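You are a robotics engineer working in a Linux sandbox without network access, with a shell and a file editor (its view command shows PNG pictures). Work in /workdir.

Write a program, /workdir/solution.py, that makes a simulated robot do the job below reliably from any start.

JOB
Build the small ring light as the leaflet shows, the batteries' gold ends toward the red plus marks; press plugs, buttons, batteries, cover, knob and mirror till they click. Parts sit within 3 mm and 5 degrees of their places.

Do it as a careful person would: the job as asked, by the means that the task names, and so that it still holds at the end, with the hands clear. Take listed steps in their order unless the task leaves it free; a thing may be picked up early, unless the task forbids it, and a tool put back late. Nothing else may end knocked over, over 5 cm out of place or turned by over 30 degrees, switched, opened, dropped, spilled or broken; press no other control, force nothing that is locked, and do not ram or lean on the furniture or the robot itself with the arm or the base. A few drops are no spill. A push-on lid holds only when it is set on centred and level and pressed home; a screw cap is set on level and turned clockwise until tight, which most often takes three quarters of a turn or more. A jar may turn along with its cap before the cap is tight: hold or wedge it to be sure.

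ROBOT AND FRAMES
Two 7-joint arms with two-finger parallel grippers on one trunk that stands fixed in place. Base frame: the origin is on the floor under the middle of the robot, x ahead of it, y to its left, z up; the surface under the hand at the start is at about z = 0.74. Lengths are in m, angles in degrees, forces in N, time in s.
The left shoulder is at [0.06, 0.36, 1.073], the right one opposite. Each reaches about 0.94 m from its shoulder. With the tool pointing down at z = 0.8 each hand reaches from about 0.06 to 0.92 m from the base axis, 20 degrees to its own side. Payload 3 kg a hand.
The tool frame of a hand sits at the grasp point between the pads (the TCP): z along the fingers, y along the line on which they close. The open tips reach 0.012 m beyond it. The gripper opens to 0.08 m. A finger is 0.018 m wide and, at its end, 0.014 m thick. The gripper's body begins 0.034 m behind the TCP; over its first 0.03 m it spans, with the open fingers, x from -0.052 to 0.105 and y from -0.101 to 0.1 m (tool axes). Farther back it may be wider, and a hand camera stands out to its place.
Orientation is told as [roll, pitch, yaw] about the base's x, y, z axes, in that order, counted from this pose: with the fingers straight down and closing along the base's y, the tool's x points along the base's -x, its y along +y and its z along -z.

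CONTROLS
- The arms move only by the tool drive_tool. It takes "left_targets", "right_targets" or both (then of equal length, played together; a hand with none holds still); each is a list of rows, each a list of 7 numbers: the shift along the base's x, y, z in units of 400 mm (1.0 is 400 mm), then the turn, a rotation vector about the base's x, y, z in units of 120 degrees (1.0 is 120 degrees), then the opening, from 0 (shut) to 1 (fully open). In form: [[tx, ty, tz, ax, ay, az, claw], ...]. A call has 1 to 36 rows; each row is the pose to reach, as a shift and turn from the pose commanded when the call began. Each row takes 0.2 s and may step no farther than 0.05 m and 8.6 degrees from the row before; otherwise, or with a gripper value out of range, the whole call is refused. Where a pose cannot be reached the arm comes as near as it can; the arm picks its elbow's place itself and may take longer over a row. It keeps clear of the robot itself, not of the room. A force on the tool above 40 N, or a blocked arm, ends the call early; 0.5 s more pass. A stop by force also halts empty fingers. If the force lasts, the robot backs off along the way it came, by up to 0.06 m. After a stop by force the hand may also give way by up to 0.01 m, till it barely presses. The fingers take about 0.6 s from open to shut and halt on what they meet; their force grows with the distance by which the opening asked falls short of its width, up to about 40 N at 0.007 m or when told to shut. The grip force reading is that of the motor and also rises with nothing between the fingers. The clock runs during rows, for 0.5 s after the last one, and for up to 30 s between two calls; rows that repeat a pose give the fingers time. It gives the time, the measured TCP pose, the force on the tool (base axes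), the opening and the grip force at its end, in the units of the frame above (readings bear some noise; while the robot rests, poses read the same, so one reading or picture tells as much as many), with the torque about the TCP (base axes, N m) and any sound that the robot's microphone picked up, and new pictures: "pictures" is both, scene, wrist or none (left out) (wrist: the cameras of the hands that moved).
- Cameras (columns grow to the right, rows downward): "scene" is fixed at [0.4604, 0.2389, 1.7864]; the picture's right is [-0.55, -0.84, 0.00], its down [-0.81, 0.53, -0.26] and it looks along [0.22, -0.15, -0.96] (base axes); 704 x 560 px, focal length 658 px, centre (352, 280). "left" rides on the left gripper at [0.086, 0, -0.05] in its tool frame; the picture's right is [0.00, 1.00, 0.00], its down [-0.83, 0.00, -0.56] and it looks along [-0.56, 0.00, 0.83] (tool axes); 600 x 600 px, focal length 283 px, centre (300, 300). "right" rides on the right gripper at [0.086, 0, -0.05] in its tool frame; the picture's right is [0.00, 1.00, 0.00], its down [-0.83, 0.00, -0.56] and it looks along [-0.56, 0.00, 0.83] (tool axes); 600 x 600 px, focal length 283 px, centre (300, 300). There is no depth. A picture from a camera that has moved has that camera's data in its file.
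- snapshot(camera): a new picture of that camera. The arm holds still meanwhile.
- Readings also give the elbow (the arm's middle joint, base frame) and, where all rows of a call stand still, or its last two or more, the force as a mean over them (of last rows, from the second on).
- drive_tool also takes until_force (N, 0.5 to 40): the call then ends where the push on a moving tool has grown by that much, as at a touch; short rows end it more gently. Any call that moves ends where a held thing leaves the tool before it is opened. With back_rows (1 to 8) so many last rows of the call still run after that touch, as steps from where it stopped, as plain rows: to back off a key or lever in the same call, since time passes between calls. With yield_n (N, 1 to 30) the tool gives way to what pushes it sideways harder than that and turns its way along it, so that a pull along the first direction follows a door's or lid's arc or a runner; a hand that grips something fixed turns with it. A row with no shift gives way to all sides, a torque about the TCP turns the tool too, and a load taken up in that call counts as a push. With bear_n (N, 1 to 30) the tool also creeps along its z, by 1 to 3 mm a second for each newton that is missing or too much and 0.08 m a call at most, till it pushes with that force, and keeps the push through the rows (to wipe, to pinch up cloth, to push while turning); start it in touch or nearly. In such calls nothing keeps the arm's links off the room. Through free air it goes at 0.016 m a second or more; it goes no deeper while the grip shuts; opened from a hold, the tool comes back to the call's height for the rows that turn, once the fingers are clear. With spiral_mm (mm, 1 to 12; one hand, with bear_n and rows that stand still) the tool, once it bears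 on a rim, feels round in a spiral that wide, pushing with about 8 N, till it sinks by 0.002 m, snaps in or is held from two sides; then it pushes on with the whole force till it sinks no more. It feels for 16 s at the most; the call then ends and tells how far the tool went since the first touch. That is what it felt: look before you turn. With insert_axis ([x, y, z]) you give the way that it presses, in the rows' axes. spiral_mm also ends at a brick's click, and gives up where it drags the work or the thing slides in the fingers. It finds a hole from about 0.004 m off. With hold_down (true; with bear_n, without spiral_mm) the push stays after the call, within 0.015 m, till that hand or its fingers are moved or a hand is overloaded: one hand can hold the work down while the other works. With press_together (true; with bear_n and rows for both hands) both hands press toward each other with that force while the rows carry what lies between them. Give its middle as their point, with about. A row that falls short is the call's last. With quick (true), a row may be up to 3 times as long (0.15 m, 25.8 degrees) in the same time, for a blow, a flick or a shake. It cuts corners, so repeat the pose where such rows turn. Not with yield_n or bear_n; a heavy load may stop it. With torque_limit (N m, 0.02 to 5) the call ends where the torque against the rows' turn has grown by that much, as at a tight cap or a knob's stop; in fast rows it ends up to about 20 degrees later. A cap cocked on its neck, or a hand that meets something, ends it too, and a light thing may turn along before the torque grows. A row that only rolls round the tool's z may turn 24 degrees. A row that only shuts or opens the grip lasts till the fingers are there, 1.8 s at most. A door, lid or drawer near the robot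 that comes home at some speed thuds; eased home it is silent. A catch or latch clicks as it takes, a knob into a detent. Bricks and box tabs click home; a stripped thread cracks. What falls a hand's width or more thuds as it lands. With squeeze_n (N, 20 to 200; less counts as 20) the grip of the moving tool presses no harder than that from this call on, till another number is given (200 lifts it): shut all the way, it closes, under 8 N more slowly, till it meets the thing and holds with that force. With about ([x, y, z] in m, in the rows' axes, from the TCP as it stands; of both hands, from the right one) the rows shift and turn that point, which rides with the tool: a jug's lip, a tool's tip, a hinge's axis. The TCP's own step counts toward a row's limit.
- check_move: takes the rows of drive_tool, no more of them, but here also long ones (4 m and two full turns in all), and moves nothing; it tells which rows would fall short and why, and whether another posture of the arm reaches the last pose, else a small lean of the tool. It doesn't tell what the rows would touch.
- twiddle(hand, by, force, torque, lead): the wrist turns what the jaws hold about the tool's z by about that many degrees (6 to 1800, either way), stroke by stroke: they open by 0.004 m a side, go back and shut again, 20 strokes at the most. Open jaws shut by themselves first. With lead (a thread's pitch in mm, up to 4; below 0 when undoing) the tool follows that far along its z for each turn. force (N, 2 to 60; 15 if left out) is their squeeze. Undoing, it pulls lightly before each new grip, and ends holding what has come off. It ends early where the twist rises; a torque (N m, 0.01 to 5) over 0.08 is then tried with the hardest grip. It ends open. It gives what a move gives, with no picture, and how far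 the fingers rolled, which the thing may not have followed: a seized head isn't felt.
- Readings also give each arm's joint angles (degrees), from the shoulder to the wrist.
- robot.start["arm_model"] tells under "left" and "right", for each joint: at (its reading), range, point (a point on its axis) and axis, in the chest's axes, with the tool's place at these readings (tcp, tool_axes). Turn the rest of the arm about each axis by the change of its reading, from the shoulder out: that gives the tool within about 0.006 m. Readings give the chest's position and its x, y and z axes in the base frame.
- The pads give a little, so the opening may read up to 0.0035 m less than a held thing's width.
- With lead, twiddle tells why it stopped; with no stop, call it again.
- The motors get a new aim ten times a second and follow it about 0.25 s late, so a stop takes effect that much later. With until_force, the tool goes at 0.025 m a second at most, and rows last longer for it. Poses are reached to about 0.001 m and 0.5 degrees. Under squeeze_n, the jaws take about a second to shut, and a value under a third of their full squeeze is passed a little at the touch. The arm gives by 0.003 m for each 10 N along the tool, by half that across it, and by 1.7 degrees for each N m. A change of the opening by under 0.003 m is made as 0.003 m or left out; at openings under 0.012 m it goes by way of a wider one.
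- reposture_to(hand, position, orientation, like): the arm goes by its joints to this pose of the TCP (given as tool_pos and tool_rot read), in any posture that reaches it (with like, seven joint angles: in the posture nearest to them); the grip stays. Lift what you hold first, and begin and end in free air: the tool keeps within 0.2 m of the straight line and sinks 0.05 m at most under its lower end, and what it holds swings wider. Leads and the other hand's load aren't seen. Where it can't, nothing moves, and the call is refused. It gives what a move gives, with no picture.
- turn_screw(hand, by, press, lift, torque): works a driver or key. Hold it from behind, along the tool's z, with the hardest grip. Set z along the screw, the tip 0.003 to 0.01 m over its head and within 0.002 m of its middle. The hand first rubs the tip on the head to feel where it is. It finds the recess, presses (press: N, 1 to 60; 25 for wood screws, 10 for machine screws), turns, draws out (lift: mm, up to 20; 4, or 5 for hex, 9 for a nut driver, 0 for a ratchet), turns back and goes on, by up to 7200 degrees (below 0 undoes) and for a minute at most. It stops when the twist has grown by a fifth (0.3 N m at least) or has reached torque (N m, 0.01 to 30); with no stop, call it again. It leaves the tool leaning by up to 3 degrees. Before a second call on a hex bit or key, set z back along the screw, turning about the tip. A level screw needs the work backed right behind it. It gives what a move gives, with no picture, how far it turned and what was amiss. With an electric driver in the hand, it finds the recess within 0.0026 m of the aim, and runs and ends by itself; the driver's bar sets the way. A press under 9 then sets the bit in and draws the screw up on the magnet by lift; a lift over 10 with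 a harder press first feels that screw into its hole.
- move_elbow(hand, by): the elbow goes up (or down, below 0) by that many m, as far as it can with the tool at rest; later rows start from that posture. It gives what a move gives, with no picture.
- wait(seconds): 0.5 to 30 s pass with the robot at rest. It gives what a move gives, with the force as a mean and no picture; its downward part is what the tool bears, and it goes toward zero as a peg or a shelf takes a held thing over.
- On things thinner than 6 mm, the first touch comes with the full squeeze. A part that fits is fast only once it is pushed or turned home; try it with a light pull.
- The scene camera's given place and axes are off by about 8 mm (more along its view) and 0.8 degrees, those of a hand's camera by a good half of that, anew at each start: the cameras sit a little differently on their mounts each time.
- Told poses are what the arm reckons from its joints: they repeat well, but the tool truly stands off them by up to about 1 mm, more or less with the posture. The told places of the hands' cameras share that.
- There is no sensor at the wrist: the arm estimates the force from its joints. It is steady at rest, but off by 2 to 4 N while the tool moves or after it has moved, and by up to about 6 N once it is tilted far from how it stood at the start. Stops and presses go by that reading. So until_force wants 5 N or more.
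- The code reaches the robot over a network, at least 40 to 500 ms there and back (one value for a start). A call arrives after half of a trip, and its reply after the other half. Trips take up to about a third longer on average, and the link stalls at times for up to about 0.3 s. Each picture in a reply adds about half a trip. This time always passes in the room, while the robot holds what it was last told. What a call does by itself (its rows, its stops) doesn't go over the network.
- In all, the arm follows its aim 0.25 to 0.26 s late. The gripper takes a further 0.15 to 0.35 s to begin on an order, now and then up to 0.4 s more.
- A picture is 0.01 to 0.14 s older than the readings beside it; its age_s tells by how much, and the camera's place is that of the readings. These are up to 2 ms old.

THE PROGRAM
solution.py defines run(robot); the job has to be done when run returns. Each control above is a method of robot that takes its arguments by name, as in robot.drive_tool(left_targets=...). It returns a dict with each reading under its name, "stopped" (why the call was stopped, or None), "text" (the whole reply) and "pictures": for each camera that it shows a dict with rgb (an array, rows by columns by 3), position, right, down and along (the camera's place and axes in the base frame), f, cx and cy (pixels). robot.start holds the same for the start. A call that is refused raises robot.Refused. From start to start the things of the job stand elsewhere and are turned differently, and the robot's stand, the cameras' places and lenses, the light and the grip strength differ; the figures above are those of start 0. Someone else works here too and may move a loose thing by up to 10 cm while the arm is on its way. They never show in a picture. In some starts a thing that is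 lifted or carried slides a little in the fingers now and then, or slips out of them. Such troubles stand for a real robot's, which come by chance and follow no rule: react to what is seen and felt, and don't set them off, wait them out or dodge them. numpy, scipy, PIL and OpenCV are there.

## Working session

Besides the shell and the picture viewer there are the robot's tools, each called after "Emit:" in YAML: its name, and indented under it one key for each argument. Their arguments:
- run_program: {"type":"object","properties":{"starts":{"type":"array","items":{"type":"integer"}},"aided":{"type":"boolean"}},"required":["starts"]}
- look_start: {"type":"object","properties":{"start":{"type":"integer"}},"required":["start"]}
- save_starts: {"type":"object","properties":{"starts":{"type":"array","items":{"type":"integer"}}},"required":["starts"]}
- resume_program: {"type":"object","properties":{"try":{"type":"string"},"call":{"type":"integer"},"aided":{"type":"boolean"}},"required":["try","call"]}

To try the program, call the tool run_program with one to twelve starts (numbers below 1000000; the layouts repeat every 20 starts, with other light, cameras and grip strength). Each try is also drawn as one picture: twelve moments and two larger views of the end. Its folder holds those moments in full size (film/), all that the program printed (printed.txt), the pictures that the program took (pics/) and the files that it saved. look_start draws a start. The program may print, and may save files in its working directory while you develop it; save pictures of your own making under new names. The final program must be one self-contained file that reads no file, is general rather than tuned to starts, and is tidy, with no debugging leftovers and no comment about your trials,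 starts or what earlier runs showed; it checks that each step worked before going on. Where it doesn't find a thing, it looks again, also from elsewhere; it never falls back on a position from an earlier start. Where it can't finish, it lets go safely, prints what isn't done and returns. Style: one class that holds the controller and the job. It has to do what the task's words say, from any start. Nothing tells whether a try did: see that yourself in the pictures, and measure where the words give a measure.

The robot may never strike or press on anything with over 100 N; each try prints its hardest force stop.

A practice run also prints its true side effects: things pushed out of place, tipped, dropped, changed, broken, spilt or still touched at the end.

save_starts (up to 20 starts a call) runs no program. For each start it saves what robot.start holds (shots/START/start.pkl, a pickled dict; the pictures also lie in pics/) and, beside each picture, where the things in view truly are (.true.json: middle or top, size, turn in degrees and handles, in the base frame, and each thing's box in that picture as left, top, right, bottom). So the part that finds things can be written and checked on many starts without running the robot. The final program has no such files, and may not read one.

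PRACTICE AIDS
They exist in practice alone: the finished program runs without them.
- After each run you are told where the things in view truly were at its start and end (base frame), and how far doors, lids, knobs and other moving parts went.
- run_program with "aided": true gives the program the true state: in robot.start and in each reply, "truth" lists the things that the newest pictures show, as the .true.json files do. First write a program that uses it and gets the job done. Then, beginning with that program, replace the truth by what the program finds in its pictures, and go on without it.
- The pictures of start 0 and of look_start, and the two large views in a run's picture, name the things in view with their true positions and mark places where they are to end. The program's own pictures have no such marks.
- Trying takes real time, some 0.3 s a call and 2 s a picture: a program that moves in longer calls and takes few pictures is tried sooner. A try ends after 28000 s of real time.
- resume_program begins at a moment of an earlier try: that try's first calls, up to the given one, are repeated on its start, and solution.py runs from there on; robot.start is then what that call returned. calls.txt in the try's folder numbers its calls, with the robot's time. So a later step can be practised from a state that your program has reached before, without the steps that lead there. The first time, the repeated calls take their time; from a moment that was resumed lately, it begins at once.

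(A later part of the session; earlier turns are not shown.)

View /workdir/tmp/v.png

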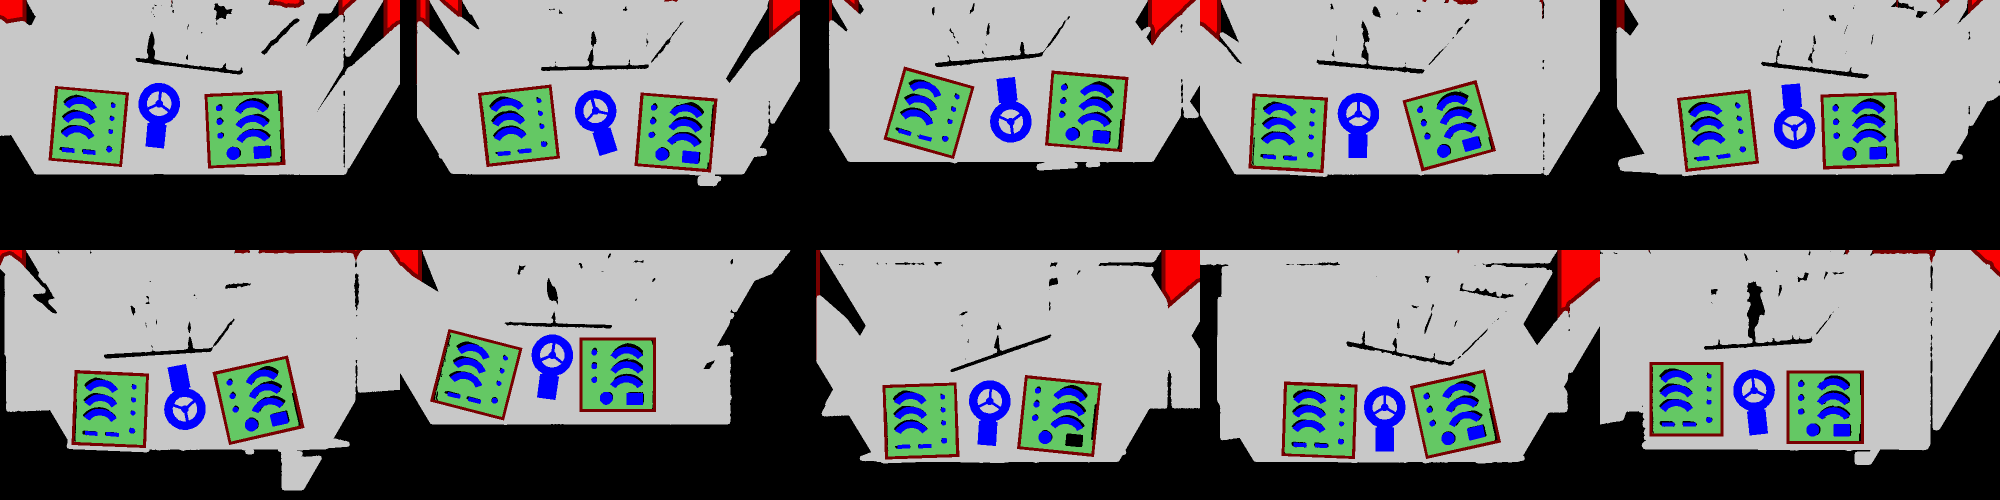

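```bash
cd /workdir; ls; ls src dev runs; wc -l src/*.py; cat src/p1_shapes.py
```

```text
dev
old
pics
runs
shots
solution.py
src
start0
tmp
dev:
ba.py
base.py
c1.py
core0.py
d1.py
d2.py
d3.py
d4.py
d5.py
d6.py
d7.py
d8.py
d9.py
e1.py
e2.py
e3.py
e4.py
e5.py
e6.py
geo.py
o1.py
o2.py
o3.py
o4.py
rec1.py
show.py
t0.py
t1.py
t2.py
t3.py
t4.py
u0.py
u1.py
u10.py
u11.py
u2.py
u3.py
u4.py
u5.py
u6.py
u7.py
u8.py
u9.py

runs:
002_start1
003_start0
004_start11
005_start11
006_start11
007_start11
008_start11
009_start20
009_start21
009_start23
009_start26
009_start27
009_start28
009_start29
009_start32
009_start36
009_start38

src:
p1_shapes.py
p2_see.py
p3_find.py
p4_move.py
  129 src/p1_shapes.py
  284 src/p2_see.py
  129 src/p3_find.py
   14 src/p4_move.py
  556 total
"""Builds the small ring light from the parts on the two trays.

Lengths are in mm and angles in degrees. Poses are 4 x 4 matrices in the base frame. Things are
described as lists of convex pieces, each with a colour; they are found by matching these models
against the pictures of the hand cameras.
"""
from types import SimpleNamespace as Record

import cv2
import numpy as np
from scipy.spatial.transform import Rotation


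def pose(x=0.0, y=0.0, z=0.0, yaw=0.0, pitch=0.0, roll=0.0):
    matrix = np.eye(4)
    matrix[:3, :3] = Rotation.from_euler("ZYX", [yaw, pitch, roll], degrees=True).as_matrix()
    matrix[:3, 3] = x, y, z
    return matrix


def moved(frame, points):
    return np.asarray(points, float) @ frame[:3, :3].T + frame[:3, 3]


def nudged(frame, step, axes=np.eye(3)):
    """The frame, shifted and turned in place by six numbers that count along the given axes."""
    result = frame.copy()
    result[:3, 3] += axes @ step[:3]
    result[:3, :3] = Rotation.from_rotvec(axes @ step[3:], degrees=True).as_matrix() @ frame[:3, :3]
    return result


def heading(frame):
    return np.degrees(np.arctan2(-frame[0, 1], frame[1, 1]))


def slant(frame):
    return np.degrees(np.arccos(np.clip(frame[2, 2], -1, 1)))


def wrapped(angle, period=360.0):
    return (angle + period / 2) % period - period / 2


def polar(radius, angle):
    return np.stack([radius * np.cos(np.radians(angle)), radius * np.sin(np.radians(angle))], -1)


def prism(corners, low, high):
    return np.array([(x, y, z) for z in (low, high) for x, y in corners], float)


def box(x0, x1, y0, y1, low, high):
    return prism([(x0, y0), (x1, y0), (x1, y1), (x0, y1)], low, high)


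def disc(radius, low, high, at=(0, 0), sides=36):
    return prism(polar(radius, np.arange(sides) * 360 / sides) + at, low, high)


def arc(inner, outer, half_angle, low, high, at=(0, 0)):
    cuts = np.linspace(-half_angle, half_angle, int(half_angle / 2.5) + 1)
    return [prism(np.r_[polar(inner, pair), polar(outer, pair[::-1])] + at, low, high)
            for pair in zip(cuts, cuts[1:])]


def coloured(colour, pieces):
    return [(colour, piece) for piece in pieces]


def housing_shape():
    """Origin on the table under the ring's middle; the handle points along -x."""
    sides, posts = (1, -1), (0, 120, 240)
    plate = [box(-175.6, -82.2, -36.5, 36.5, 1.3, 5), box(-100, -78, -30, 30, 1.3, 4.5)]
    marks = [box(x - a, x + a, -8 - b, -8 + b, 5, 5.7) for x in (-103, -121)
             for a, b in ((4.4, 1.1), (1.1, 4.4))]
    ring = arc(50, 82, 180, 1.3, 5) + arc(50, 51.8, 180, 1.3, 11.4) + arc(80.2, 82, 180, 1.3, 11.4)
    spokes = [moved(pose(yaw=a), box(0, 50.5, -4.7, 4.7, 1.3, 7.2)) for a in posts]
    hub = [disc(14, 1.3, 10.8), disc(3.5, 1.3, 19.3, sides=12)]
    walls = [wall * (1, side, 1) for side in sides for wall in (
        box(-133, -91, 26.5, 29.3, 1.3, 25.2), box(-133, -130, 12.5, 29.3, 1.3, 25.2),
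        box(-94, -91, 12.5, 29.3, 1.3, 25.2))]
    pins = [np.r_[disc(4, 15, 24.9, polar(66, a), 16), disc(2.7, 15, 26.6, polar(66, a), 16)]
            for a in posts]
    return (coloured("black", plate) + coloured("red", marks) + coloured("black", ring + spokes + hub)
            + [("steel", disc(7.9, 9.3, 9.4, (-156, 0))), (None, disc(3.3, 9.4, 17.5, (-156, 0), 12))]
            + coloured("black", walls) + coloured("gold", pins))


def part_shapes():
    """Origins lie under the middle of each part; curved parts bulge along +x."""
    centre = (-66, 0)
    lamps = [moved(pose(-66, yaw=side * angle), box(r - 2.05, r + 2.05, -2.15, 2.15, 3.8, 3.9))
             for r in (60, 72) for side in (1, -1) for angle in range(11, 44, 8)]
    rod = lambda y0, y1: disc(7.2, y0, y1, (0, 7.2))[:, [0, 2, 1]]
    slab = lambda inset, low, high: np.concatenate(
        [disc(2.8, low, high, (i * (20.9 - inset), j * (29.3 - inset)), 12)
         for i in (1, -1) for j in (1, -1)])
    return {
        "board": coloured("green", arc(53.2, 78.4, 55.4, 0, 3, centre)) + coloured("yellow", lamps)
        + [("black", box(-6, 6, -8, 8, 3, 10))],
        "plug": [("red", disc(8.4, 1.6, 8.6)), ("hole", disc(4.3, 8.5, 8.6))],
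        "diffuser": coloured("shade", arc(53.7, 55, 55.3, 0, 12, centre) + arc(77.4, 78.7, 55.3, 0, 12, centre))
        + coloured("white", arc(53.7, 78.7, 55.3, 11.1, 12.6, centre)),
        "button": [("tan", np.r_[disc(10.85, 0, 8.7), disc(9.85, 8.7, 9.7)])],
        "battery": [("gold", rod(-24.3, -9.3)), ("blue", rod(-9.3, 24.3))],
        "mirror": [("tan", np.r_[disc(24.9, 0, 9.2, sides=60), disc(24.3, 9.2, 9.9, sides=60)]),
                   ("glass", disc(23, 9.5, 9.6, sides=60))],
        "knob": [("pink", np.r_[disc(10.5, 0, 12.2), disc(9.9, 12.2, 13.2)])],
        "cover": [("grey", np.r_[slab(0.1, 0, 8), slab(0.7, 8, 9)])],
    }


def pad_shape(gap):
    """The two dark finger pads, in the hand's frame."""
    g = gap / 2
    pad = np.r_[box(-9.56, 9.56, g, g + 8.97, -9.69, 4.67), box(-6.54, 6.54, g, g + 8.97, -12, -9.69)]
    return [(colour, piece * (1, side, 1)) for side in (1, -1)
            for colour, piece in (("pad", pad), (None, box(-9, 9, g - 2.5, g + 0.5, -10, 6)))]


def hand_shape(gap):
    """What the hand may hide in its own camera's picture, in the hand's frame."""
    g = gap / 2
    finger = (box(-10, 10, g - 0.5, g + 15, -12, 9.5),
              np.r_[box(-10, 10, g + 5, g + 16, 8, 9), box(-11.5, 11.5, g + 12, g + 26, 25, 30)],
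              box(-12, 12, g + 5, g + 28, 26, 42))
    return coloured(None, [piece * (1, side, 1) for side in (1, -1) for piece in finger]
                    + [box(-24, 24, -100, 100, 34, 60)])
```

```bash
cd /workdir; cat src/p2_see.py
```

```text
def round_the_ring(first, height):
    return [pose(yaw=first + turn) @ pose(66, 0, height) for turn in (0, 120, 240)]


def facts(colours, low, high, period, grip, gap, release, seats=(), turn=360, snug=0, stand=0):
    """What is known about a kind of thing.

    colours, low, high: the colours of its outline, and the heights of its near and far edges
    period: the turn after which it looks the same, 0 if it is round
    grip: the hand's frame while it holds the thing; gap: the opening that is read then
    release: the opening that lets it go in its seat
    seats: its places on the housing; turn: the step between the ways it may be put there
    snug: the depth over which it has to be pressed till it clicks
    stand: the height of its rest on the tray
    """
    return Record(**locals())


PARTS = {  # in the order of the leaflet
    "board": facts(["green"], 0, 3, 360, pose(z=16.5), 15, 22, round_the_ring(60, 4.8), stand=8),
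    "plug": facts(["red"], 1.6, 8.6, 0, pose(z=15.5), 15.8, 22.5, round_the_ring(0, 7.2), 180, 8.5),
    "diffuser": facts(["white"], 0, 12.6, 360, pose(z=18.5, yaw=90), 24.8, 33, round_the_ring(60, 7.1)),
    "button": facts(["tan"], 0, 9, 0, pose(z=15.3), 21.1, 29, round_the_ring(0, 20.9), 30, 1.5),
    "battery": facts(["gold", "blue"], 4.4, 10, 360, pose(z=17, yaw=90), 13.2, 18.5,
                     [pose(-103, 0, 9.6), pose(-121, 0, 9.6)], snug=6, stand=3.7),
    "mirror": facts(["tan"], 0, 9.5, 0, pose(z=15.2), 49.1, 57, [pose(0, 0, 11.3)], 30, 2),
    "knob": facts(["pink"], 0, 12.5, 0, pose(z=17), 20.2, 28, [pose(-156, 0, 10)], 180, 1.5),
    "cover": facts(["grey"], 0, 8.5, 180, pose(z=14.8), 63.3, 73, [pose(-112, 0, 19)], 180, 2.5),
}
THINGS = dict(PARTS, housing=facts(["black"], 1, 9, 360, pose(66, 0, 14.8, 90), 31, 44))
SHAPES = dict(part_shapes(), housing=housing_shape())

# For each colour, the mix of red, green and blue that drops when one steps off it.
CONTRAST = {"black": (-1, -1, -1), "pad": (-1, -1, -1), "hole": (-1, -1, -1), "steel": (1, 1, 1),
            "white": (1, 1, 1), "green": (-1, 1, 0), "yellow": (1, 0, 0), "red": (1, -1, 0),
            "pink": (1, -1, 0), "tan": (1, -1, 0), "glass": (-1, 1, 0), "gold": (1, 0, -1),
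            "blue": (-1, 0, 1), "grey": (0, 0, 0), "shade": (0, 0, 0)}

# For each colour, the least and the most of log(red/green), log(blue/green) and log(brightness),
# all against the table top.
TINTS = {"black": ((-2, -2, -6), (2, 2, -1.3)), "green": ((-3, -3, -3), (-0.45, -0.15, 1)),
         "red": ((0.7, -3, -3), (4, 0.05, 1)), "pink": ((0.3, 0.08, -2), (0.95, 0.4, 1)),
         "tan": ((0.1, -0.6, -1.5), (0.5, -0.1, 0.3)), "gold": ((0, -4, -2), (0.6, -0.55, 1)),
         "blue": ((-3, 0.3, -2.5), (0.1, 3, 1)), "grey": ((-0.1, -0.05, -1.3), (0.05, 0.12, 0)),
         "white": ((-0.11, -0.08, -0.9), (0.04, 0.1, 1)), "tray": ((-0.3, -0.1, -1.2), (-0.15, 0.05, 0.3)),
         "table": ((-0.05, -0.08, -1.1), (0.07, 0.06, 0.4))}

# The camera on a hand. A hand's frame is level when its fingers point down; they close along y.
LENS = np.eye(4)
LENS[:3] = [[0, 0.8274, 0.5616, -86], [1, 0, 0, 0], [0, 0.5616, -0.8274, 50]]
GAMMA = 2.2

SIDES = {"left": 1, "right": -1}
SHOULDERS = {hand: np.array([60, 360 * side, 1073]) for hand, side in SIDES.items()}
TABLE, TRAY_FLOOR, TRAY_RIM = 740, 3.6, 16
CARRY = 62  # the height above the table at which a hand travels
REACH = 780  # how far from its shoulder a level hand works well

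# Charts of the table are arrays with one entry for each point of this grid.
CELL = 2
GRID = np.stack(np.mgrid[200:1200:CELL, -800:800:CELL], -1).astype(float)


def likeness(tint, colour):
    least, most = np.array(TINTS[colour], np.float32)
    excess = np.maximum(np.maximum(least - tint[..., :3], tint[..., :3] - most), 0) / (0.04, 0.04, 0.2)
    return np.exp(-(excess ** 2).sum(-1)).astype(np.float32)


def cells(points):
    index = np.round((points[..., :2] - GRID[0, 0]) / CELL).astype(int)
    return tuple(np.clip(index[..., i], 0, GRID.shape[i] - 1) for i in (0, 1))


def stamp(chart, points, value):
    """Fills the convex hull of some points on a chart of the table."""
    cv2.fillConvexPoly(chart, cv2.convexHull(np.transpose(cells(points)[::-1]).astype(np.int32)), value)


def depth_in(mask):
    """How far each point of a chart lies inside a mask."""
    return cv2.distanceTransform(mask.astype(np.uint8), cv2.DIST_L2, 5) * CELL


def corners_of(shape):
    return np.concatenate([piece for _, piece in shape])


def hand_points(gap):
    """Points on the underside of the fingers and of the gripper's body, in the hand's frame."""
    tips = [(x, side * (gap / 2 + y), z) for side in (1, -1) for x in (-9, -3, 3, 9)
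            for y, z in ((1, -12), (5, -12), (10, -12), (14, -12), (22, 15))]
    body = [(x, y, 34) for x in np.linspace(-105, 52, 12) for y in np.linspace(-101, 101, 15)]
    return np.array(tips + body)


class RingLightBuilder:
    """Drives the robot and does the job. A step that goes amiss raises RuntimeError and is tried anew."""

    def __init__(self, robot):
        self.robot, self.reply = robot, robot.start
        self.aim = {hand: self.measured(hand) for hand in SIDES}
        self.opening = {hand: self.gap(hand) for hand in SIDES}
        self.mount = {"left": LENS, "right": LENS, "above": pose(roll=180)}
        self.white = {}
        self.table = TABLE
        self.ground = np.full(GRID.shape[:2], -1, np.float32)  # the height of free, flat ground, else -1
        self.fixed = np.zeros(GRID.shape[:2], np.float32)  # the height of tray rims and of the leaflet
        self.housing = None
        self.seats = [Record(kind=kind, pose=seat, filled=False) for kind in PARTS for seat in PARTS[kind].seats]
        self.loose = []
        self.held = None
        self.last_seen = {}

    # ---------------------------------------------------------------- matching shapes to pictures

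    def make_view(self, hand, reply):
        picture = reply["pictures"][hand]
        u, _, v = np.linalg.svd(np.transpose([picture["right"], picture["down"], picture["along"]]))
        tool = np.eye(4)
        tool[:3, :3] = u @ v @ LENS[:3, :3].T
        tool[:3, 3] = np.multiply(reply[hand + "_tool_pos"], 1000)
        rgb = np.asarray(picture["rgb"], np.float32)
        return Record(hand=hand, tool=tool, gap=reply[hand + "_finger_gap"] * 1000, f=picture["f"],
                      centre=np.array([picture["cx"], picture["cy"]]) - 0.5,
                      rgb=cv2.GaussianBlur(rgb, (0, 0), 0.6),
                      light=cv2.GaussianBlur((rgb / 255) ** GAMMA, (0, 0), 0.6))

    def project(self, view, points):
        """Pixels and depths of points."""
        camera = view.tool @ self.mount[view.hand]
        local = (points - camera[:3, 3]) @ camera[:3, :3]
        depth = local[..., 2]
        return local[..., :2] / np.maximum(depth, 1)[..., None] * view.f + view.centre, depth

    def outline(self, view, shape, frame, hiders):
        """Points on the visible colour borders of a shape, with their pixels, normals and colours."""
        corners = corners_of(shape)
        pixels, depth = self.project(view, moved(frame, corners))
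        size = np.array(view.rgb.shape[1::-1])
        low, high = np.clip(pixels.min(0) - 8, 0, size), np.clip(pixels.max(0) + 8, 0, size)
        labels = np.zeros(((high - low) * 3 + 4).astype(int)[::-1], np.uint8)
        colours = sorted({colour for colour, _ in shape if colour})
        borders = [np.zeros((0, 3), int)]

        def paint(pieces, uv, distance, own):
            first = 0
            for colour, piece in pieces:
                span, first = slice(first, first + len(piece)), first + len(piece)
                if distance[span].min() > 5:
                    hull = cv2.convexHull(uv[span].astype(np.float32), returnPoints=False)[:, 0] + span.start
                    label = colours.index(colour) + 1 if own and colour else 255
                    cv2.fillConvexPoly(labels, np.round((uv[hull] - low) * 48).astype(np.int32), label, 8, 4)
                    if label < 255:
                        borders.append(np.c_[hull, np.roll(hull, -1), np.full(len(hull), label)])

        paint(shape, pixels, depth, True)
        for pieces, place in hiders:
            paint(pieces, *self.project(view, moved(place, corners_of(pieces))), False)
        a, b, label = np.concatenate(borders).T
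        length = np.linalg.norm(pixels[b] - pixels[a], axis=1)
        ends = np.r_[0, np.cumsum(length)]
        along = np.arange(1, ends[-1], 2.0)
        i = np.searchsorted(ends, along) - 1
        a, b, label, share = a[i], b[i], label[i], (along - ends[i]) / length[i]
        tangent = (pixels[b] - pixels[a]) / length[i, None]
        spot, normal = pixels[a] + (pixels[b] - pixels[a]) * share[:, None], tangent[:, ::-1] * (1, -1)

        def beside(offset):
            cell = np.round((spot + normal * offset - low) * 3).astype(int)
            cell = np.clip(cell, 0, np.array(labels.shape[::-1]) - 1)
            return labels[cell[:, 1], cell[:, 0]]

        outside = beside(0.6)
        keep = (((spot > 6) & (spot < size - 7)).all(1) & (beside(-0.6) == label) & (beside(-1.8) == label)
                & (outside != label) & (outside != 255) & (beside(2.5) == outside) & (beside(4) != 255))
        share = (share * depth[a] / (share * depth[a] + (1 - share) * depth[b]))[:, None]
        points = corners[a] * (1 - share) + corners[b] * share
        colours = np.array(colours)[label - 1]
        keep &= (colours != "black") | (points[:, 2] > 2.5)  # lower edges blend into their own shadow
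        return points[keep], spot[keep], normal[keep], colours[keep]

    def match(self, view, shape, frame, hiders, reach):
        """Looks across the shape's outline for the picture's edges, up to reach pixels away."""
        points, spot, normal, colours = self.outline(view, shape, frame, hiders)
        if len(points) == 0:
            return Record(view=view, points=points, pixels=spot, normal=normal, expected=0)
        steps = np.arange(-reach - 2, reach + 2.01, 0.25)
        grid = (spot[:, None] + normal[:, None] * steps[:, None]).astype(np.float32)
        mix = np.array([CONTRAST[colour] for colour in colours], np.float32)
        mix /= np.maximum(np.linalg.norm(mix, axis=1, keepdims=True), 1)

        balance = self.white[view.hand][1] / self.white[view.hand]

        def drop(image, gain):
            profile = cv2.remap(image, grid[..., 0], grid[..., 1], cv2.INTER_CUBIC,
                                borderMode=cv2.BORDER_REPLICATE) * gain
            change = profile[:, :-6] - profile[:, 6:]
            return np.where(mix.any(1)[:, None], np.einsum("nsc,nc->ns", change, mix),
                            np.linalg.norm(change, axis=2))

        strength = drop(view.rgb, balance)
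        sharp = drop(view.light, balance ** GAMMA)
        steps, rows = steps[3:-3], np.arange(len(points))
        best = np.argmax(strength * np.exp(-0.22 * (steps / reach) ** 2) * (abs(steps) <= reach), 1)
        strong = strength[rows, best] > 4
        for _ in range(4):
            best = np.clip(best + np.argmax([sharp[rows, best + k] for k in (-1, 0, 1)], 0) - 1, 1, len(steps) - 2)
        before, peak, after = (sharp[rows, best + k] for k in (-1, 0, 1))
        found = strong & (peak >= before) & (peak >= after)
        offset = steps[best] + 0.125 * (before - after) / np.minimum(before - 2 * peak + after, -1e-9)
        return Record(view=view, points=points[found], pixels=(spot + normal * offset[:, None])[found],
                      normal=normal[found], expected=len(points))

    def misfit(self, match, frame):
        return ((self.project(match.view, moved(frame, match.points))[0] - match.pixels) * match.normal).sum(1)

    @staticmethod
    def solve(errors, guess, spread, scale):
        """Robust least squares for numbers that are expected to lie within their spread of zero."""
        for _ in range(3):
            error = errors(guess)
            slope = np.stack([(errors(guess + step) - error) * 100 for step in np.eye(len(guess)) / 100], 1)
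            weighted = slope.T / (1 + (error / scale) ** 2) / (12 * scale ** 2)
            guess = guess - np.linalg.solve(weighted @ slope + np.diag(spread ** -2),
                                            weighted @ error + guess * spread ** -2)
        return guess

    def shape_of(self, kind):
        """The model of a thing; that of the housing comes with the parts that are in it."""
        shape = list(SHAPES[kind])
        for seat in self.seats:
            if kind == "housing" and seat.filled:
                exact = seat.kind in ("button", "mirror", "knob")
                shape += [(colour if exact else None, moved(seat.pose, piece)) for colour, piece in SHAPES[seat.kind]]
        return shape

    def fit(self, views, kind, frame, spread, reaches, hiders=(), axes=np.eye(3), step=np.zeros(6)):
        """Refines a thing's pose; support is the share of its outline that the pictures confirm."""
        shape = self.shape_of(kind)
        spread = np.maximum(np.multiply(spread, (1, 1, 1, 1, 1, THINGS[kind].period > 0)), 1e-3)
        for reach in reaches:
            matches = [self.match(view, shape, nudged(frame, step, axes),
                                  [*hiders, (hand_shape(view.gap), view.tool)], reach) for view in views]
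            errors = lambda x: np.concatenate([self.misfit(m, nudged(frame, x, axes)) for m in matches])
            step = self.solve(errors, step, spread, reach / 3)
        support = np.sum(abs(errors(step)) < 0.9) / max(sum(m.expected for m in matches), 30)
        return Record(kind=kind, pose=nudged(frame, step, axes), step=step, support=support)

    def refit(self, views, kind, frame, wide, narrow, starts=(np.zeros(6),), **options):
        """Fits a thing that may have shifted; where it clearly has not, its known pose keeps its weight."""
        best = None
        for start in starts:
            trial = self.fit(views, kind, frame, wide, (10, 6, 3.5, 2, 1.5), step=np.array(start, float), **options)
            if best is None or trial.support > best.support + 0.03:
                best = trial
            if best.support > 0.75:
                break
        shifted = abs(best.step) > 2.5 * np.maximum(narrow, (0, 0, 0.6, 1, 1, 0.6))
        spread = np.where(shifted, wide, narrow)
        return self.fit(views, kind, frame, spread, (3, 2, 1.5), step=best.step * (spread > 0.5), **options)

    def adjust_mount(self, hand, views, housing):
        """Finds how a camera sits on its hand from pictures of the housing and the finger pads."""
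        spread, numbers = np.array([8, 8, 8, 1, 1, 1, 20, 20, 2, 1e-3, 1e-3, 5]), np.zeros(12)

        def placed(x):
            self.mount[hand] = nudged(LENS, x[:6])
            return nudged(housing, x[6:])

        def errors(x):
            frame = placed(x)
            return np.concatenate([self.misfit(m, frame) for m in matches]
                                  + [self.misfit(m, m.view.tool) for m in pads])

        for reach in (20, 14, 9, 6, 4, 3, 2, 1.5):
            frame = placed(numbers)
            matches = [self.match(v, SHAPES["housing"], frame, [(hand_shape(v.gap), v.tool)], reach) for v in views]
            pads = [self.match(v, pad_shape(v.gap), v.tool, [], reach) for v in views if reach < 7]
            numbers = self.solve(errors, numbers, spread, reach / 3)
        frame = placed(numbers)
        return frame, min(np.sum(abs(self.misfit(m, frame)) < 0.9) / max(m.expected, 20) for m in matches)
```

```bash
cd /workdir; cat src/p3_find.py; cat src/p4_move.py; cat dev/u0.py; cat dev/u11.py
```

```text
    # ---------------------------------------------------------------- searching pictures

    def take_white(self, view):
        """Takes the colour of the table top, the brightest of the wide plain surfaces, as white."""
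        rgb = view.rgb[::4, ::4].reshape(-1, 3) + 1
        red, blue = np.log(rgb[:, [0, 2]] / rgb[:, [1]]).T
        plain = rgb[(abs(red - 0.08) < 0.12) & (abs(blue + 0.1) < 0.1)]
        self.white[view.hand] = np.median(plain[plain[:, 1] >= np.median(plain[:, 1])], 0)

    def tints(self, view):
        """Returns a function that reads the tint and the roughness of the picture at points in the room."""
        level = np.log((view.rgb + 4) / (self.white[view.hand] + 4)).astype(np.float32)
        rough = np.hypot(*np.gradient(cv2.GaussianBlur(level[..., 1], (0, 0), 0.8)))
        image = np.dstack([level[..., 0] - level[..., 1], level[..., 2] - level[..., 1], level.max(2), rough])
        for _, piece in hand_shape(view.gap):
            hull = cv2.convexHull(self.project(view, moved(view.tool, piece))[0].astype(np.int32))
            cv2.fillConvexPoly(image, hull, (9, 9, 9, 9))

        def read(spots, height):
            points = np.dstack([spots, np.broadcast_to(height, spots.shape[:2])])
            return cv2.remap(image, self.project(view, points)[0].astype(np.float32), None, cv2.INTER_LINEAR,
                             borderValue=(9, 9, 9, 9))
        return read

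    def rim_of(self, kind):
        """Some points on the outline of a thing seen from above, with their directions and colours."""
        view = Record(hand="above", tool=pose(z=1e4), f=2e4, centre=np.array([400, 400]), rgb=np.empty((800, 800)))
        points, _, normal, colours = self.outline(view, SHAPES[kind], np.eye(4), [])
        on_rim = np.isin(colours, THINGS[kind].colours)
        points, normal, colours = points[on_rim], normal[on_rim] * (1, -1), colours[on_rim]
        lever = np.c_[normal, (points[:, 0] * normal[:, 1] - points[:, 1] * normal[:, 0]) * (THINGS[kind].period > 0)]
        weight = np.cumsum(np.sum(lever @ np.linalg.pinv(lever.T @ lever) * lever, 1))  # ends and corners tell most
        chosen = np.searchsorted(weight, (np.arange(64) + 0.5) / 64 * weight[-1])
        return points[chosen], np.degrees(np.arctan2(normal[chosen, 1], normal[chosen, 0])), colours[chosen]

    def guesses(self, view, kind, around, radius):
        """Yields the poses within a square round a point at which a thing's outline shows, best first."""
        thing, (points, directions, colours), read = THINGS[kind], self.rim_of(kind), self.tints(view)
        half, margin = int(radius / CELL), int(np.linalg.norm(points[:, :2], axis=1).max() / CELL) + 2
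        span = slice(-half - margin, half + margin + 1)
        spots = around[:2] + CELL * np.stack(np.mgrid[span, span], -1)
        camera = (view.tool @ self.mount[view.hand])[:3, 3]
        away = spots - camera[:2]
        aside = np.clip(np.hypot(np.linalg.norm(away, axis=2), camera[2] - around[2]) / 150, 1.5, 4)[..., None]
        evidence = {}
        for sector in range(16):
            normal = polar(1, sector * 22.5)
            height = around[2] + np.where(away @ normal > 0, thing.high, thing.low)
            inner, outer = read(spots - aside * normal, height), read(spots + aside * normal, height)
            contrast = np.clip(np.linalg.norm((inner - outer)[..., :3] * (2, 2, 1), axis=2) / 0.2 - 0.2, 0, 1)
            for colour in thing.colours:
                edges = likeness(inner, colour) * contrast * (outer[..., 3] < 1)
                evidence[colour, sector] = cv2.dilate(edges.astype(np.float32), np.ones((3, 3))) * 0.8 + edges * 0.2
        size = 2 * half + 1
        best, best_yaw = np.zeros((2, size, size), np.float32)
        for yaw in range(0, max(thing.period, 1), 5):
            shifts = np.round(moved(pose(yaw=yaw), points)[:, :2] / CELL).astype(int) + margin
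            sectors = np.round((directions + yaw) / 22.5).astype(int) % 16
            score = np.zeros_like(best)
            for (i, j), sector, colour in zip(shifts, sectors, colours):
                score += evidence[colour, sector][i:i + size, j:j + size]
            best_yaw[score > best] = yaw
            best = np.maximum(best, score)
        for _ in range(8):
            i, j = np.unravel_index(np.argmax(best), best.shape)
            if best[i, j] < 0.45 * len(points):
                return
            yield pose(*spots[i + margin, j + margin], around[2], best_yaw[i, j]), best[i, j] / len(points)
            cv2.circle(best, (int(j), int(i)), 7, 0, -1)

    def find(self, view, kind, around, radius, known=()):
        """The things of a kind that a picture shows round a point, apart from known ones; best first."""
        found = []
        for guess, score in self.guesses(view, kind, around, radius):
            if any(self.covers(other, guess[:3, 3]) for other in [*known, *found]):
                continue
            thing = self.fit([view], kind, guess, (4, 4, 3, 0, 0, 4), (4, 2.5, 1.5))
            thing.merit = score + thing.support
            if thing.merit > 1.3 and (score > 0.72 or kind == "housing"):
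                found.append(thing)
        return sorted(found, key=lambda thing: -thing.merit)

    @staticmethod
    def covers(thing, point):
        spot = tuple(moved(np.linalg.inv(thing.pose), point)[:2])
        return any(cv2.pointPolygonTest(cv2.convexHull(piece[:, :2].astype(np.float32)), spot, True) > -4
                   for _, piece in SHAPES[thing.kind])

    def note_parts(self, view, kinds, around, radius):
        """Adds the loose parts that a picture shows round a point to those that are known."""
        for kind in kinds:
            missing = len(self.open_seats(kind)) - sum(part.kind == kind for part in self.loose)
            seated = [Record(kind=kind, pose=self.housing @ seat.pose) for seat in self.seats
                      if seat.filled and seat.kind == kind]
            if missing > 0:
                middle = np.r_[around[:2], self.table + TRAY_FLOOR + PARTS[kind].stand / 2]
                found = self.find(view, kind, middle, radius, self.loose + seated)
                self.loose += [part for part in found if self.fixed[cells(part.pose[:3, 3])] <= TRAY_RIM][:missing]

    def chart_table(self, views):
        """Charts the free table top, the trays, and whatever stands behind them."""
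        plain, green = np.zeros((2, *GRID.shape[:2]), bool)
        for view in views:
            read = self.tints(view)
            tint = read(GRID, self.table)
            plain |= depth_in((likeness(tint, "table") > 0.5) & (tint[..., 3] < 0.05)) > 2
            tint = read(GRID, self.table + TRAY_FLOOR)
            green |= likeness(tint, "tray") > 0.5
        trays, taken = [], np.zeros(plain.shape, np.uint8)
        count, labels, stats, middles = cv2.connectedComponentsWithStats((depth_in(green) > 3).astype(np.uint8))
        for label in range(1, count):
            spots = GRID[labels == label].astype(np.float32)
            middle, size, turn = cv2.minAreaRect(spots)
            if min(size) > 150 and np.linalg.norm(middle - self.housing[:2, 3]) < 500:
                trays.append([cv2.boxPoints((middle, np.add(size, extra), turn)) for extra in (8, -16)])
                stamp(taken, cv2.boxPoints((middle, np.add(size, 40), turn)), 1)
        under = np.zeros_like(taken)
        stamp(under, moved(self.housing, np.r_[disc(104, 0, 0), box(-197, 0, -60, 60, 0, 0)]), 1)
        _, labels = cv2.connectedComponents((depth_in(plain | (taken | under > 0)) > 10).astype(np.uint8))
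        top = depth_in(labels != labels[cells(self.housing[:3, 3])]) <= 10
        behind = np.maximum.accumulate(top) & ~np.maximum.accumulate(top[::-1])[::-1]
        self.fixed = 3 * depth_in(behind)  # the leaflet leans back
        self.ground = np.where(top, 0, -1).astype(np.float32)
        for outer, inner in trays:
            stamp(self.fixed, outer, TRAY_RIM)
            stamp(self.fixed, inner, TRAY_FLOOR)
            stamp(self.ground, outer, -1)
        self.ground[(self.fixed == np.float32(TRAY_FLOOR)) & green] = TRAY_FLOOR

    # ---------------------------------------------------------------- moving

    def measured(self, hand):
        return pose(*np.multiply(self.reply[hand + "_tool_pos"], 1000), *self.reply[hand + "_tool_rot"][::-1])

    def gap(self, hand):
        return self.reply[hand + "_finger_gap"] * 1000

    def force(self, hand):
        return np.array(self.reply[hand + "_ft_force"])

    def open_seats(self, kind=None):
        return [seat for seat in self.seats if not seat.filled and kind in (None, seat.kind)]
import pickle,sys,time,json,glob,os
exec(''.join(open(f).read() for f in sorted(glob.glob('/workdir/src/p*.py'))))
np.set_printoptions(precision=2,suppress=True,linewidth=200)
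def rd(run,n): return pickle.load(open(f'/workdir/runs/{run}/{n}.pkl','rb'))
def V(b,run,n):
    d=rd(run,n); h=[k for k in d['pictures'] if k!='scene'][0]; return b.make_view(h,d)
def draw(b,view,kind,frame,hiders=(),size=450):
    sh=SHAPES[kind] if isinstance(kind,str) else kind
    q=b.outline(view,sh,frame,[*hiders]+([(hand_shape(view.gap),view.tool)] if isinstance(kind,str) else []))[1]
    if not len(q): return np.zeros((size,size,3),np.uint8)
    lo=q.min(0)-8; hi=q.max(0)+8; k=size/max(hi-lo); M=np.array([[k,0,-lo[0]*k],[0,k,-lo[1]*k]])
    im=cv2.warpAffine((255*(view.rgb[...,::-1]/255.)**.7).astype(np.uint8),M,(size,size),flags=cv2.INTER_CUBIC)
    for u in (q-lo)*k: cv2.circle(im,(int(u[0]*16),int(u[1]*16)),14,(255,0,255),-1,16,4)
    return im[::-1,::-1].copy()
def sheet(ims,k=4,name='v'):
    ims=list(ims)
    while len(ims)%k: ims.append(ims[0]*0)
    cv2.imwrite(f'/workdir/tmp/{name}.png',np.vstack([np.hstack(ims[i:i+k]) for i in range(0,len(ims),k)]))
NAMES={'housing':'housing','board':'board','diffuser':'diffuser','plug':'plug','button':'button','blue battery':'battery','cover':'cover','mirror':'mirror','knob':'knob'}
REST={'board':751.6,'battery':747.3,'housing':740}
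def things(tr):
    out=[]
    for t in tr:
        k=[v for n,v in NAMES.items() if n in t['name']]
        if not k: continue
        k=k[0]; c=np.array(t['centre'])*1000; a=t['yaw']+90
        off={'housing':46.5,'board':11.5,'diffuser':11.5}.get(k,0)
        out.append((k,pose(*(c[:2]+polar(off,a)),REST.get(k,743.6),a)))
    return out
def truth(s):
    tr={}
    for c in('left','right','scene'):
        for t in json.load(open(f'/workdir/shots/{s%20}/pics/000_{c}.true.json'))['things']: tr[(t['name'],tuple(t['centre']))]=t
    return things(tr.values())
S9=[20,21,23,26,27,28,29,32,36,38]
def white_of(rgb):
    p=rgb[::4,::4].reshape(-1,3).astype(float)+1; u=np.log(p[:,0]/p[:,1]); v=np.log(p[:,2]/p[:,1])
    p=p[(u>-.04)&(u<.2)&(v>-.2)&(v<0)]; return np.median(p[p[:,1]>=np.median(p[:,1])],0)
def setup(s):
    b=RingLightBuilder(Record(start=pickle.load(open(f'/workdir/shots/{s%20}/start.pkl','rb')))); f=f'/workdir/tmp/cal{s}.pkl'; b.mount={h:LENS.copy() for h in('left','right')}
    if s==11: N={'left':[('004_start11',n) for n in 'La0 La2 La4 Lb0 Lb2 Lb4 Lc2 Ld2'.split()],'right':[('004_start11',n) for n in 'Ra0 Ra1 Ra2 Ra3 Ra4 Re0'.split()]}; W={h:pickle.load(open('/workdir/shots/11/start.pkl','rb'))['pictures'][h]['rgb'] for h in N}
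    else: N={h:[(f'009_start{s}',f'{h}_c{i}') for i in range(5)] for h in b.mount}; W={h:rd(f'009_start{s}',h+'_s0')['pictures'][h]['rgb'] for h in N}
    b.white={h:white_of(W[h]) for h in W}; b.balance={h:w[1]/w for h,w in b.white.items()}
    if not os.path.exists(f):
        H=[p for k,p in truth(s) if k=='housing'][0]; R={h:b.adjust_mount(h,[V(b,*n) for n in N[h]],H) for h in N}; print(s,[(r[0][:3,3],heading(r[0]).round(2),round(r[1],2)) for r in R.values()])
        pickle.dump((b.mount,{h:R[h][0] for h in R}),open(f,'wb'))
    b.mount,b.H=pickle.load(open(f,'rb')); b.mount['above']=pose(roll=180); return b
def S(H,r,a,z): return H@pose(*polar(r,a),z,a)
def A(x,y,z,a): return pose(x,y,z,a)@pose(66)
H11=pose(571.1,-9.8,740,11.25)
L11=[('board0',A(458.2,302.9,752,-3.85),S(H11,66,60,5),16.5,0),('board1',A(515.9,299.1,752,-3.9),S(H11,66,180,5),16.5,0),('board2',A(573.5,295.2,752,-3.9),S(H11,66,-60,5),16.5,0),
('plug0',pose(517.2,168.7,744),S(H11,66,0,7.8),15.5,0),('plug1',pose(569.2,165.2,744),S(H11,66,120,7.8),15.5,0),('plug2',pose(620.6,161.7,744),S(H11,66,-120,7.8),15.5,0),
('diff0',A(467.5,-339.3,744,-2.77),S(H11,66,60,7.8),18.5,-90),('diff1',A(525.4,-342.1,744,-2.77),S(H11,66,180,7.8),18.5,-90),('diff2',A(583.3,-344.9,744,-2.77),S(H11,66,-60,7.8),18.5,90),
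('button0',pose(536.3,-212.2,744),S(H11,66,0,21.4),15.3,0),('button1',pose(591.3,-214.9,744),S(H11,66,120,21.4),15.3,0),('button2',pose(646.5,-217.7,744),S(H11,66,-120,21.4),15.3,0),
('batt0',pose(432.9,253.4,747.6,-3.84),H11@pose(-103,0,9.7),17,-90),('batt1',pose(438.6,338,747.6,-3.84),H11@pose(-121,0,9.7),17,-90),
('mirror',pose(460.9,-256.6,744),S(H11,0,0,11.6),15,0),('knob',pose(446.3,173.5,744),H11@pose(-156,0,10),17,0),('cover',pose(453.2,-371.6,744,-2.83),H11@pose(-112,0,22.6),15.2,0)]
def kn(n): k=n.rstrip('012'); return {'diff':'diffuser','batt':'battery'}.get(k,k)
def alltruth(s):
    T=truth(s); P=[p for k,p in T if k=='plug']; P.sort(key=lambda p:p[0,3]); B=[p for k,p in T if k=='button']; B.sort(key=lambda p:p[0,3])
    return T+[('knob',P[0]@pose(-71,0)),('mirror',B[0]@pose(-73.2,-48))]
def labels(b,v,k,F):
    lab=np.zeros((600,600),np.uint8); cs=[]
    for own,(sh,G) in ((1,(SHAPES[k],F)),(0,(hand_shape(v.gap),v.tool))):
        for c,p in sh:
            uv,d=b.project(v,moved(G,p))
            if d.min()<5: continue
            if c not in cs: cs.append(c)
            cv2.fillConvexPoly(lab,(cv2.convexHull(uv.astype('f'))*16).astype('i'),cs.index(c)+1,8,4)
    return {c:cv2.erode((lab==i+1).astype('B'),np.ones((3,3)))>0 for i,c in enumerate(cs) if c}
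exec(open('u0.py').read())
ims=[]
for s in S9[int(sys.argv[1])::2]:
    b=setup(s); T=alltruth(s); b.housing=b.H['left']; t0=time.time()
    b.chart_table([V(b,f'009_start{s}',f'{h}_{n}') for h in SIDES for n in('s0','s1','c0','c4')]); t1=time.time()
    for h in SIDES:
        v=V(b,f'009_start{s}',f'{h}_s1'); b.note_parts(v,PARTS,v.tool[:3,3]+(100,40*SIDES[h],0),190)
    im=np.zeros((*GRID.shape[:2],3),np.uint8); im[b.ground==0]=(200,200,200); im[b.ground>0]=(100,200,100); im[b.fixed>4]=(0,0,120); im[b.fixed>50]=(0,0,250)
    for k,P in T: 
        for _,p in SHAPES[k]: stamp(im,moved(P,p),(255,0,0))
    o=[]
    for p in b.loose:
        d=min([(np.hypot(*(p.pose-P)[:2,3]),abs(wrapped(heading(p.pose)-heading(P),THINGS[k].period or 1e-3))) for k,P in T if k==p.kind]+[(99,0)]); o.append(f'{p.kind[:3]} {d[0]:.0f}/{d[1]:.0f} {p.merit:.2f}')
    print(s,len(b.loose),round(t1-t0,1),round(time.time()-t1,1),' '.join(o))
    ims.append(cv2.resize(im[::-1,::-1],None,fx=.5,fy=.5,interpolation=3))
sheet(ims,5,'w'+sys.argv[1])
```

```bash
cd /workdir; cat dev/rec1.py
```

```text
SHOULDER = {"left": np.array([60, 360, 1073]), "right": np.array([60, -360, 1073])}
SIDE={"left":1,"right":-1}
import pickle
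class Rec(RingLightBuilder):
    def __init__(self,robot):
        self.robot,self.reply=robot,robot.start
        self.aim={h:self.measured(h) for h in SIDE}; self.opening={h:80 for h in SIDE}; self.n=0
    def measured(self,hand):
        return pose(*np.multiply(self.reply[hand+"_tool_pos"],1000),*self.reply[hand+"_tool_rot"][::-1])
    def bearing(self,hand,p):
        d=p[:2]-SHOULDER[hand][:2]; return np.degrees(np.arctan2(d[1],d[0]))
    def coordinates(self,hand,frame):
        yaw,pitch,roll=Rotation.from_matrix(frame[:3,:3]).as_euler("ZYX",degrees=True)
        middle=self.bearing(hand,frame[:3,3])-45*SIDE[hand]
        return np.r_[frame[:3,3],middle+wrapped(yaw-middle),pitch,roll]
    def move(self,hand,goal,hold=0,**k):
        a,b=self.coordinates(hand,self.aim[hand]),self.coordinates(hand,goal)
        count=int(max(np.linalg.norm((b-a)[:3])/45,np.linalg.norm((b-a)[3:])/7.5))+1
        frames=[pose(*(a+(b-a)*min(i/count,1))) for i in range(1,count+hold+1)]
        s=self.aim[hand]
        rows=[np.r_[(f-s)[:3,3]/400,Rotation.from_matrix(f[:3,:3]@s[:3,:3].T).as_rotvec(degrees=True)/120,self.opening[hand]/80].tolist() for f in frames]
        self.reply=self.robot.drive_tool(**{hand+'_targets':rows},**k); self.aim[hand]=goal
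        if self.reply['stopped'] or 'out of reach' in self.reply['text']: print('!!',self.reply['text'][-300:]); self.aim[hand]=self.measured(hand)
    def look(self,hand,target,height,turn,name,back=None):
        az=self.bearing(hand,target); d=np.hypot(*(target[:2]-SHOULDER[hand][:2]))
        p=target[:2]-polar((height+50)*0.6-86,az+turn)
        v=p-SHOULDER[hand][:2]; p=SHOULDER[hand][:2]+v*min(1,775/np.linalg.norm(v))
        g=pose(*p,740+height,az+turn); self.move(hand,g,3,pictures='wrist')
        e=self.coordinates(hand,self.measured(hand))-self.coordinates(hand,g); print(name,e.round(2))
        pickle.dump(self.reply,open(name+'.pkl','wb'))
def run(robot):
    b=Rec(robot); T={}
    tr=robot.start['truth']
    if isinstance(tr,dict): print(list(tr)); tr=sum([v['things'] if isinstance(v,dict) else v for v in tr.values()],[])
    h=[t for t in tr if 'housing' in t['name']][0]; c=np.array(h['centre'])*1000; ring=c[:2]+polar(46.5,h['yaw']+90)
    b.move('right',pose(420,-400,1020)); b.move('left',pose(420,400,1020))
    for hand in SIDE:
        s=SIDE[hand]
        b.move(hand,pose(400,150*s,1050),3,pictures='wrist'); pickle.dump(b.reply,open(hand+'_s0.pkl','wb'))
        p=c[:2]+(-10,290*s)
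        b.move(hand,pose(p[0]-100,p[1]-40*s,980),3,pictures='wrist'); pickle.dump(b.reply,open(hand+'_s1.pkl','wb'))
        b.look(hand,p,170,0,hand+'_s2')
        for i,(height,turn) in enumerate([(170,-25),(75,-50),(75,0),(75,50),(170,25)]):
            b.look(hand,(c[:2]+ring)/2,height,turn,f'{hand}_c{i}')
        b.move(hand,pose(420,400*s,1020))
```

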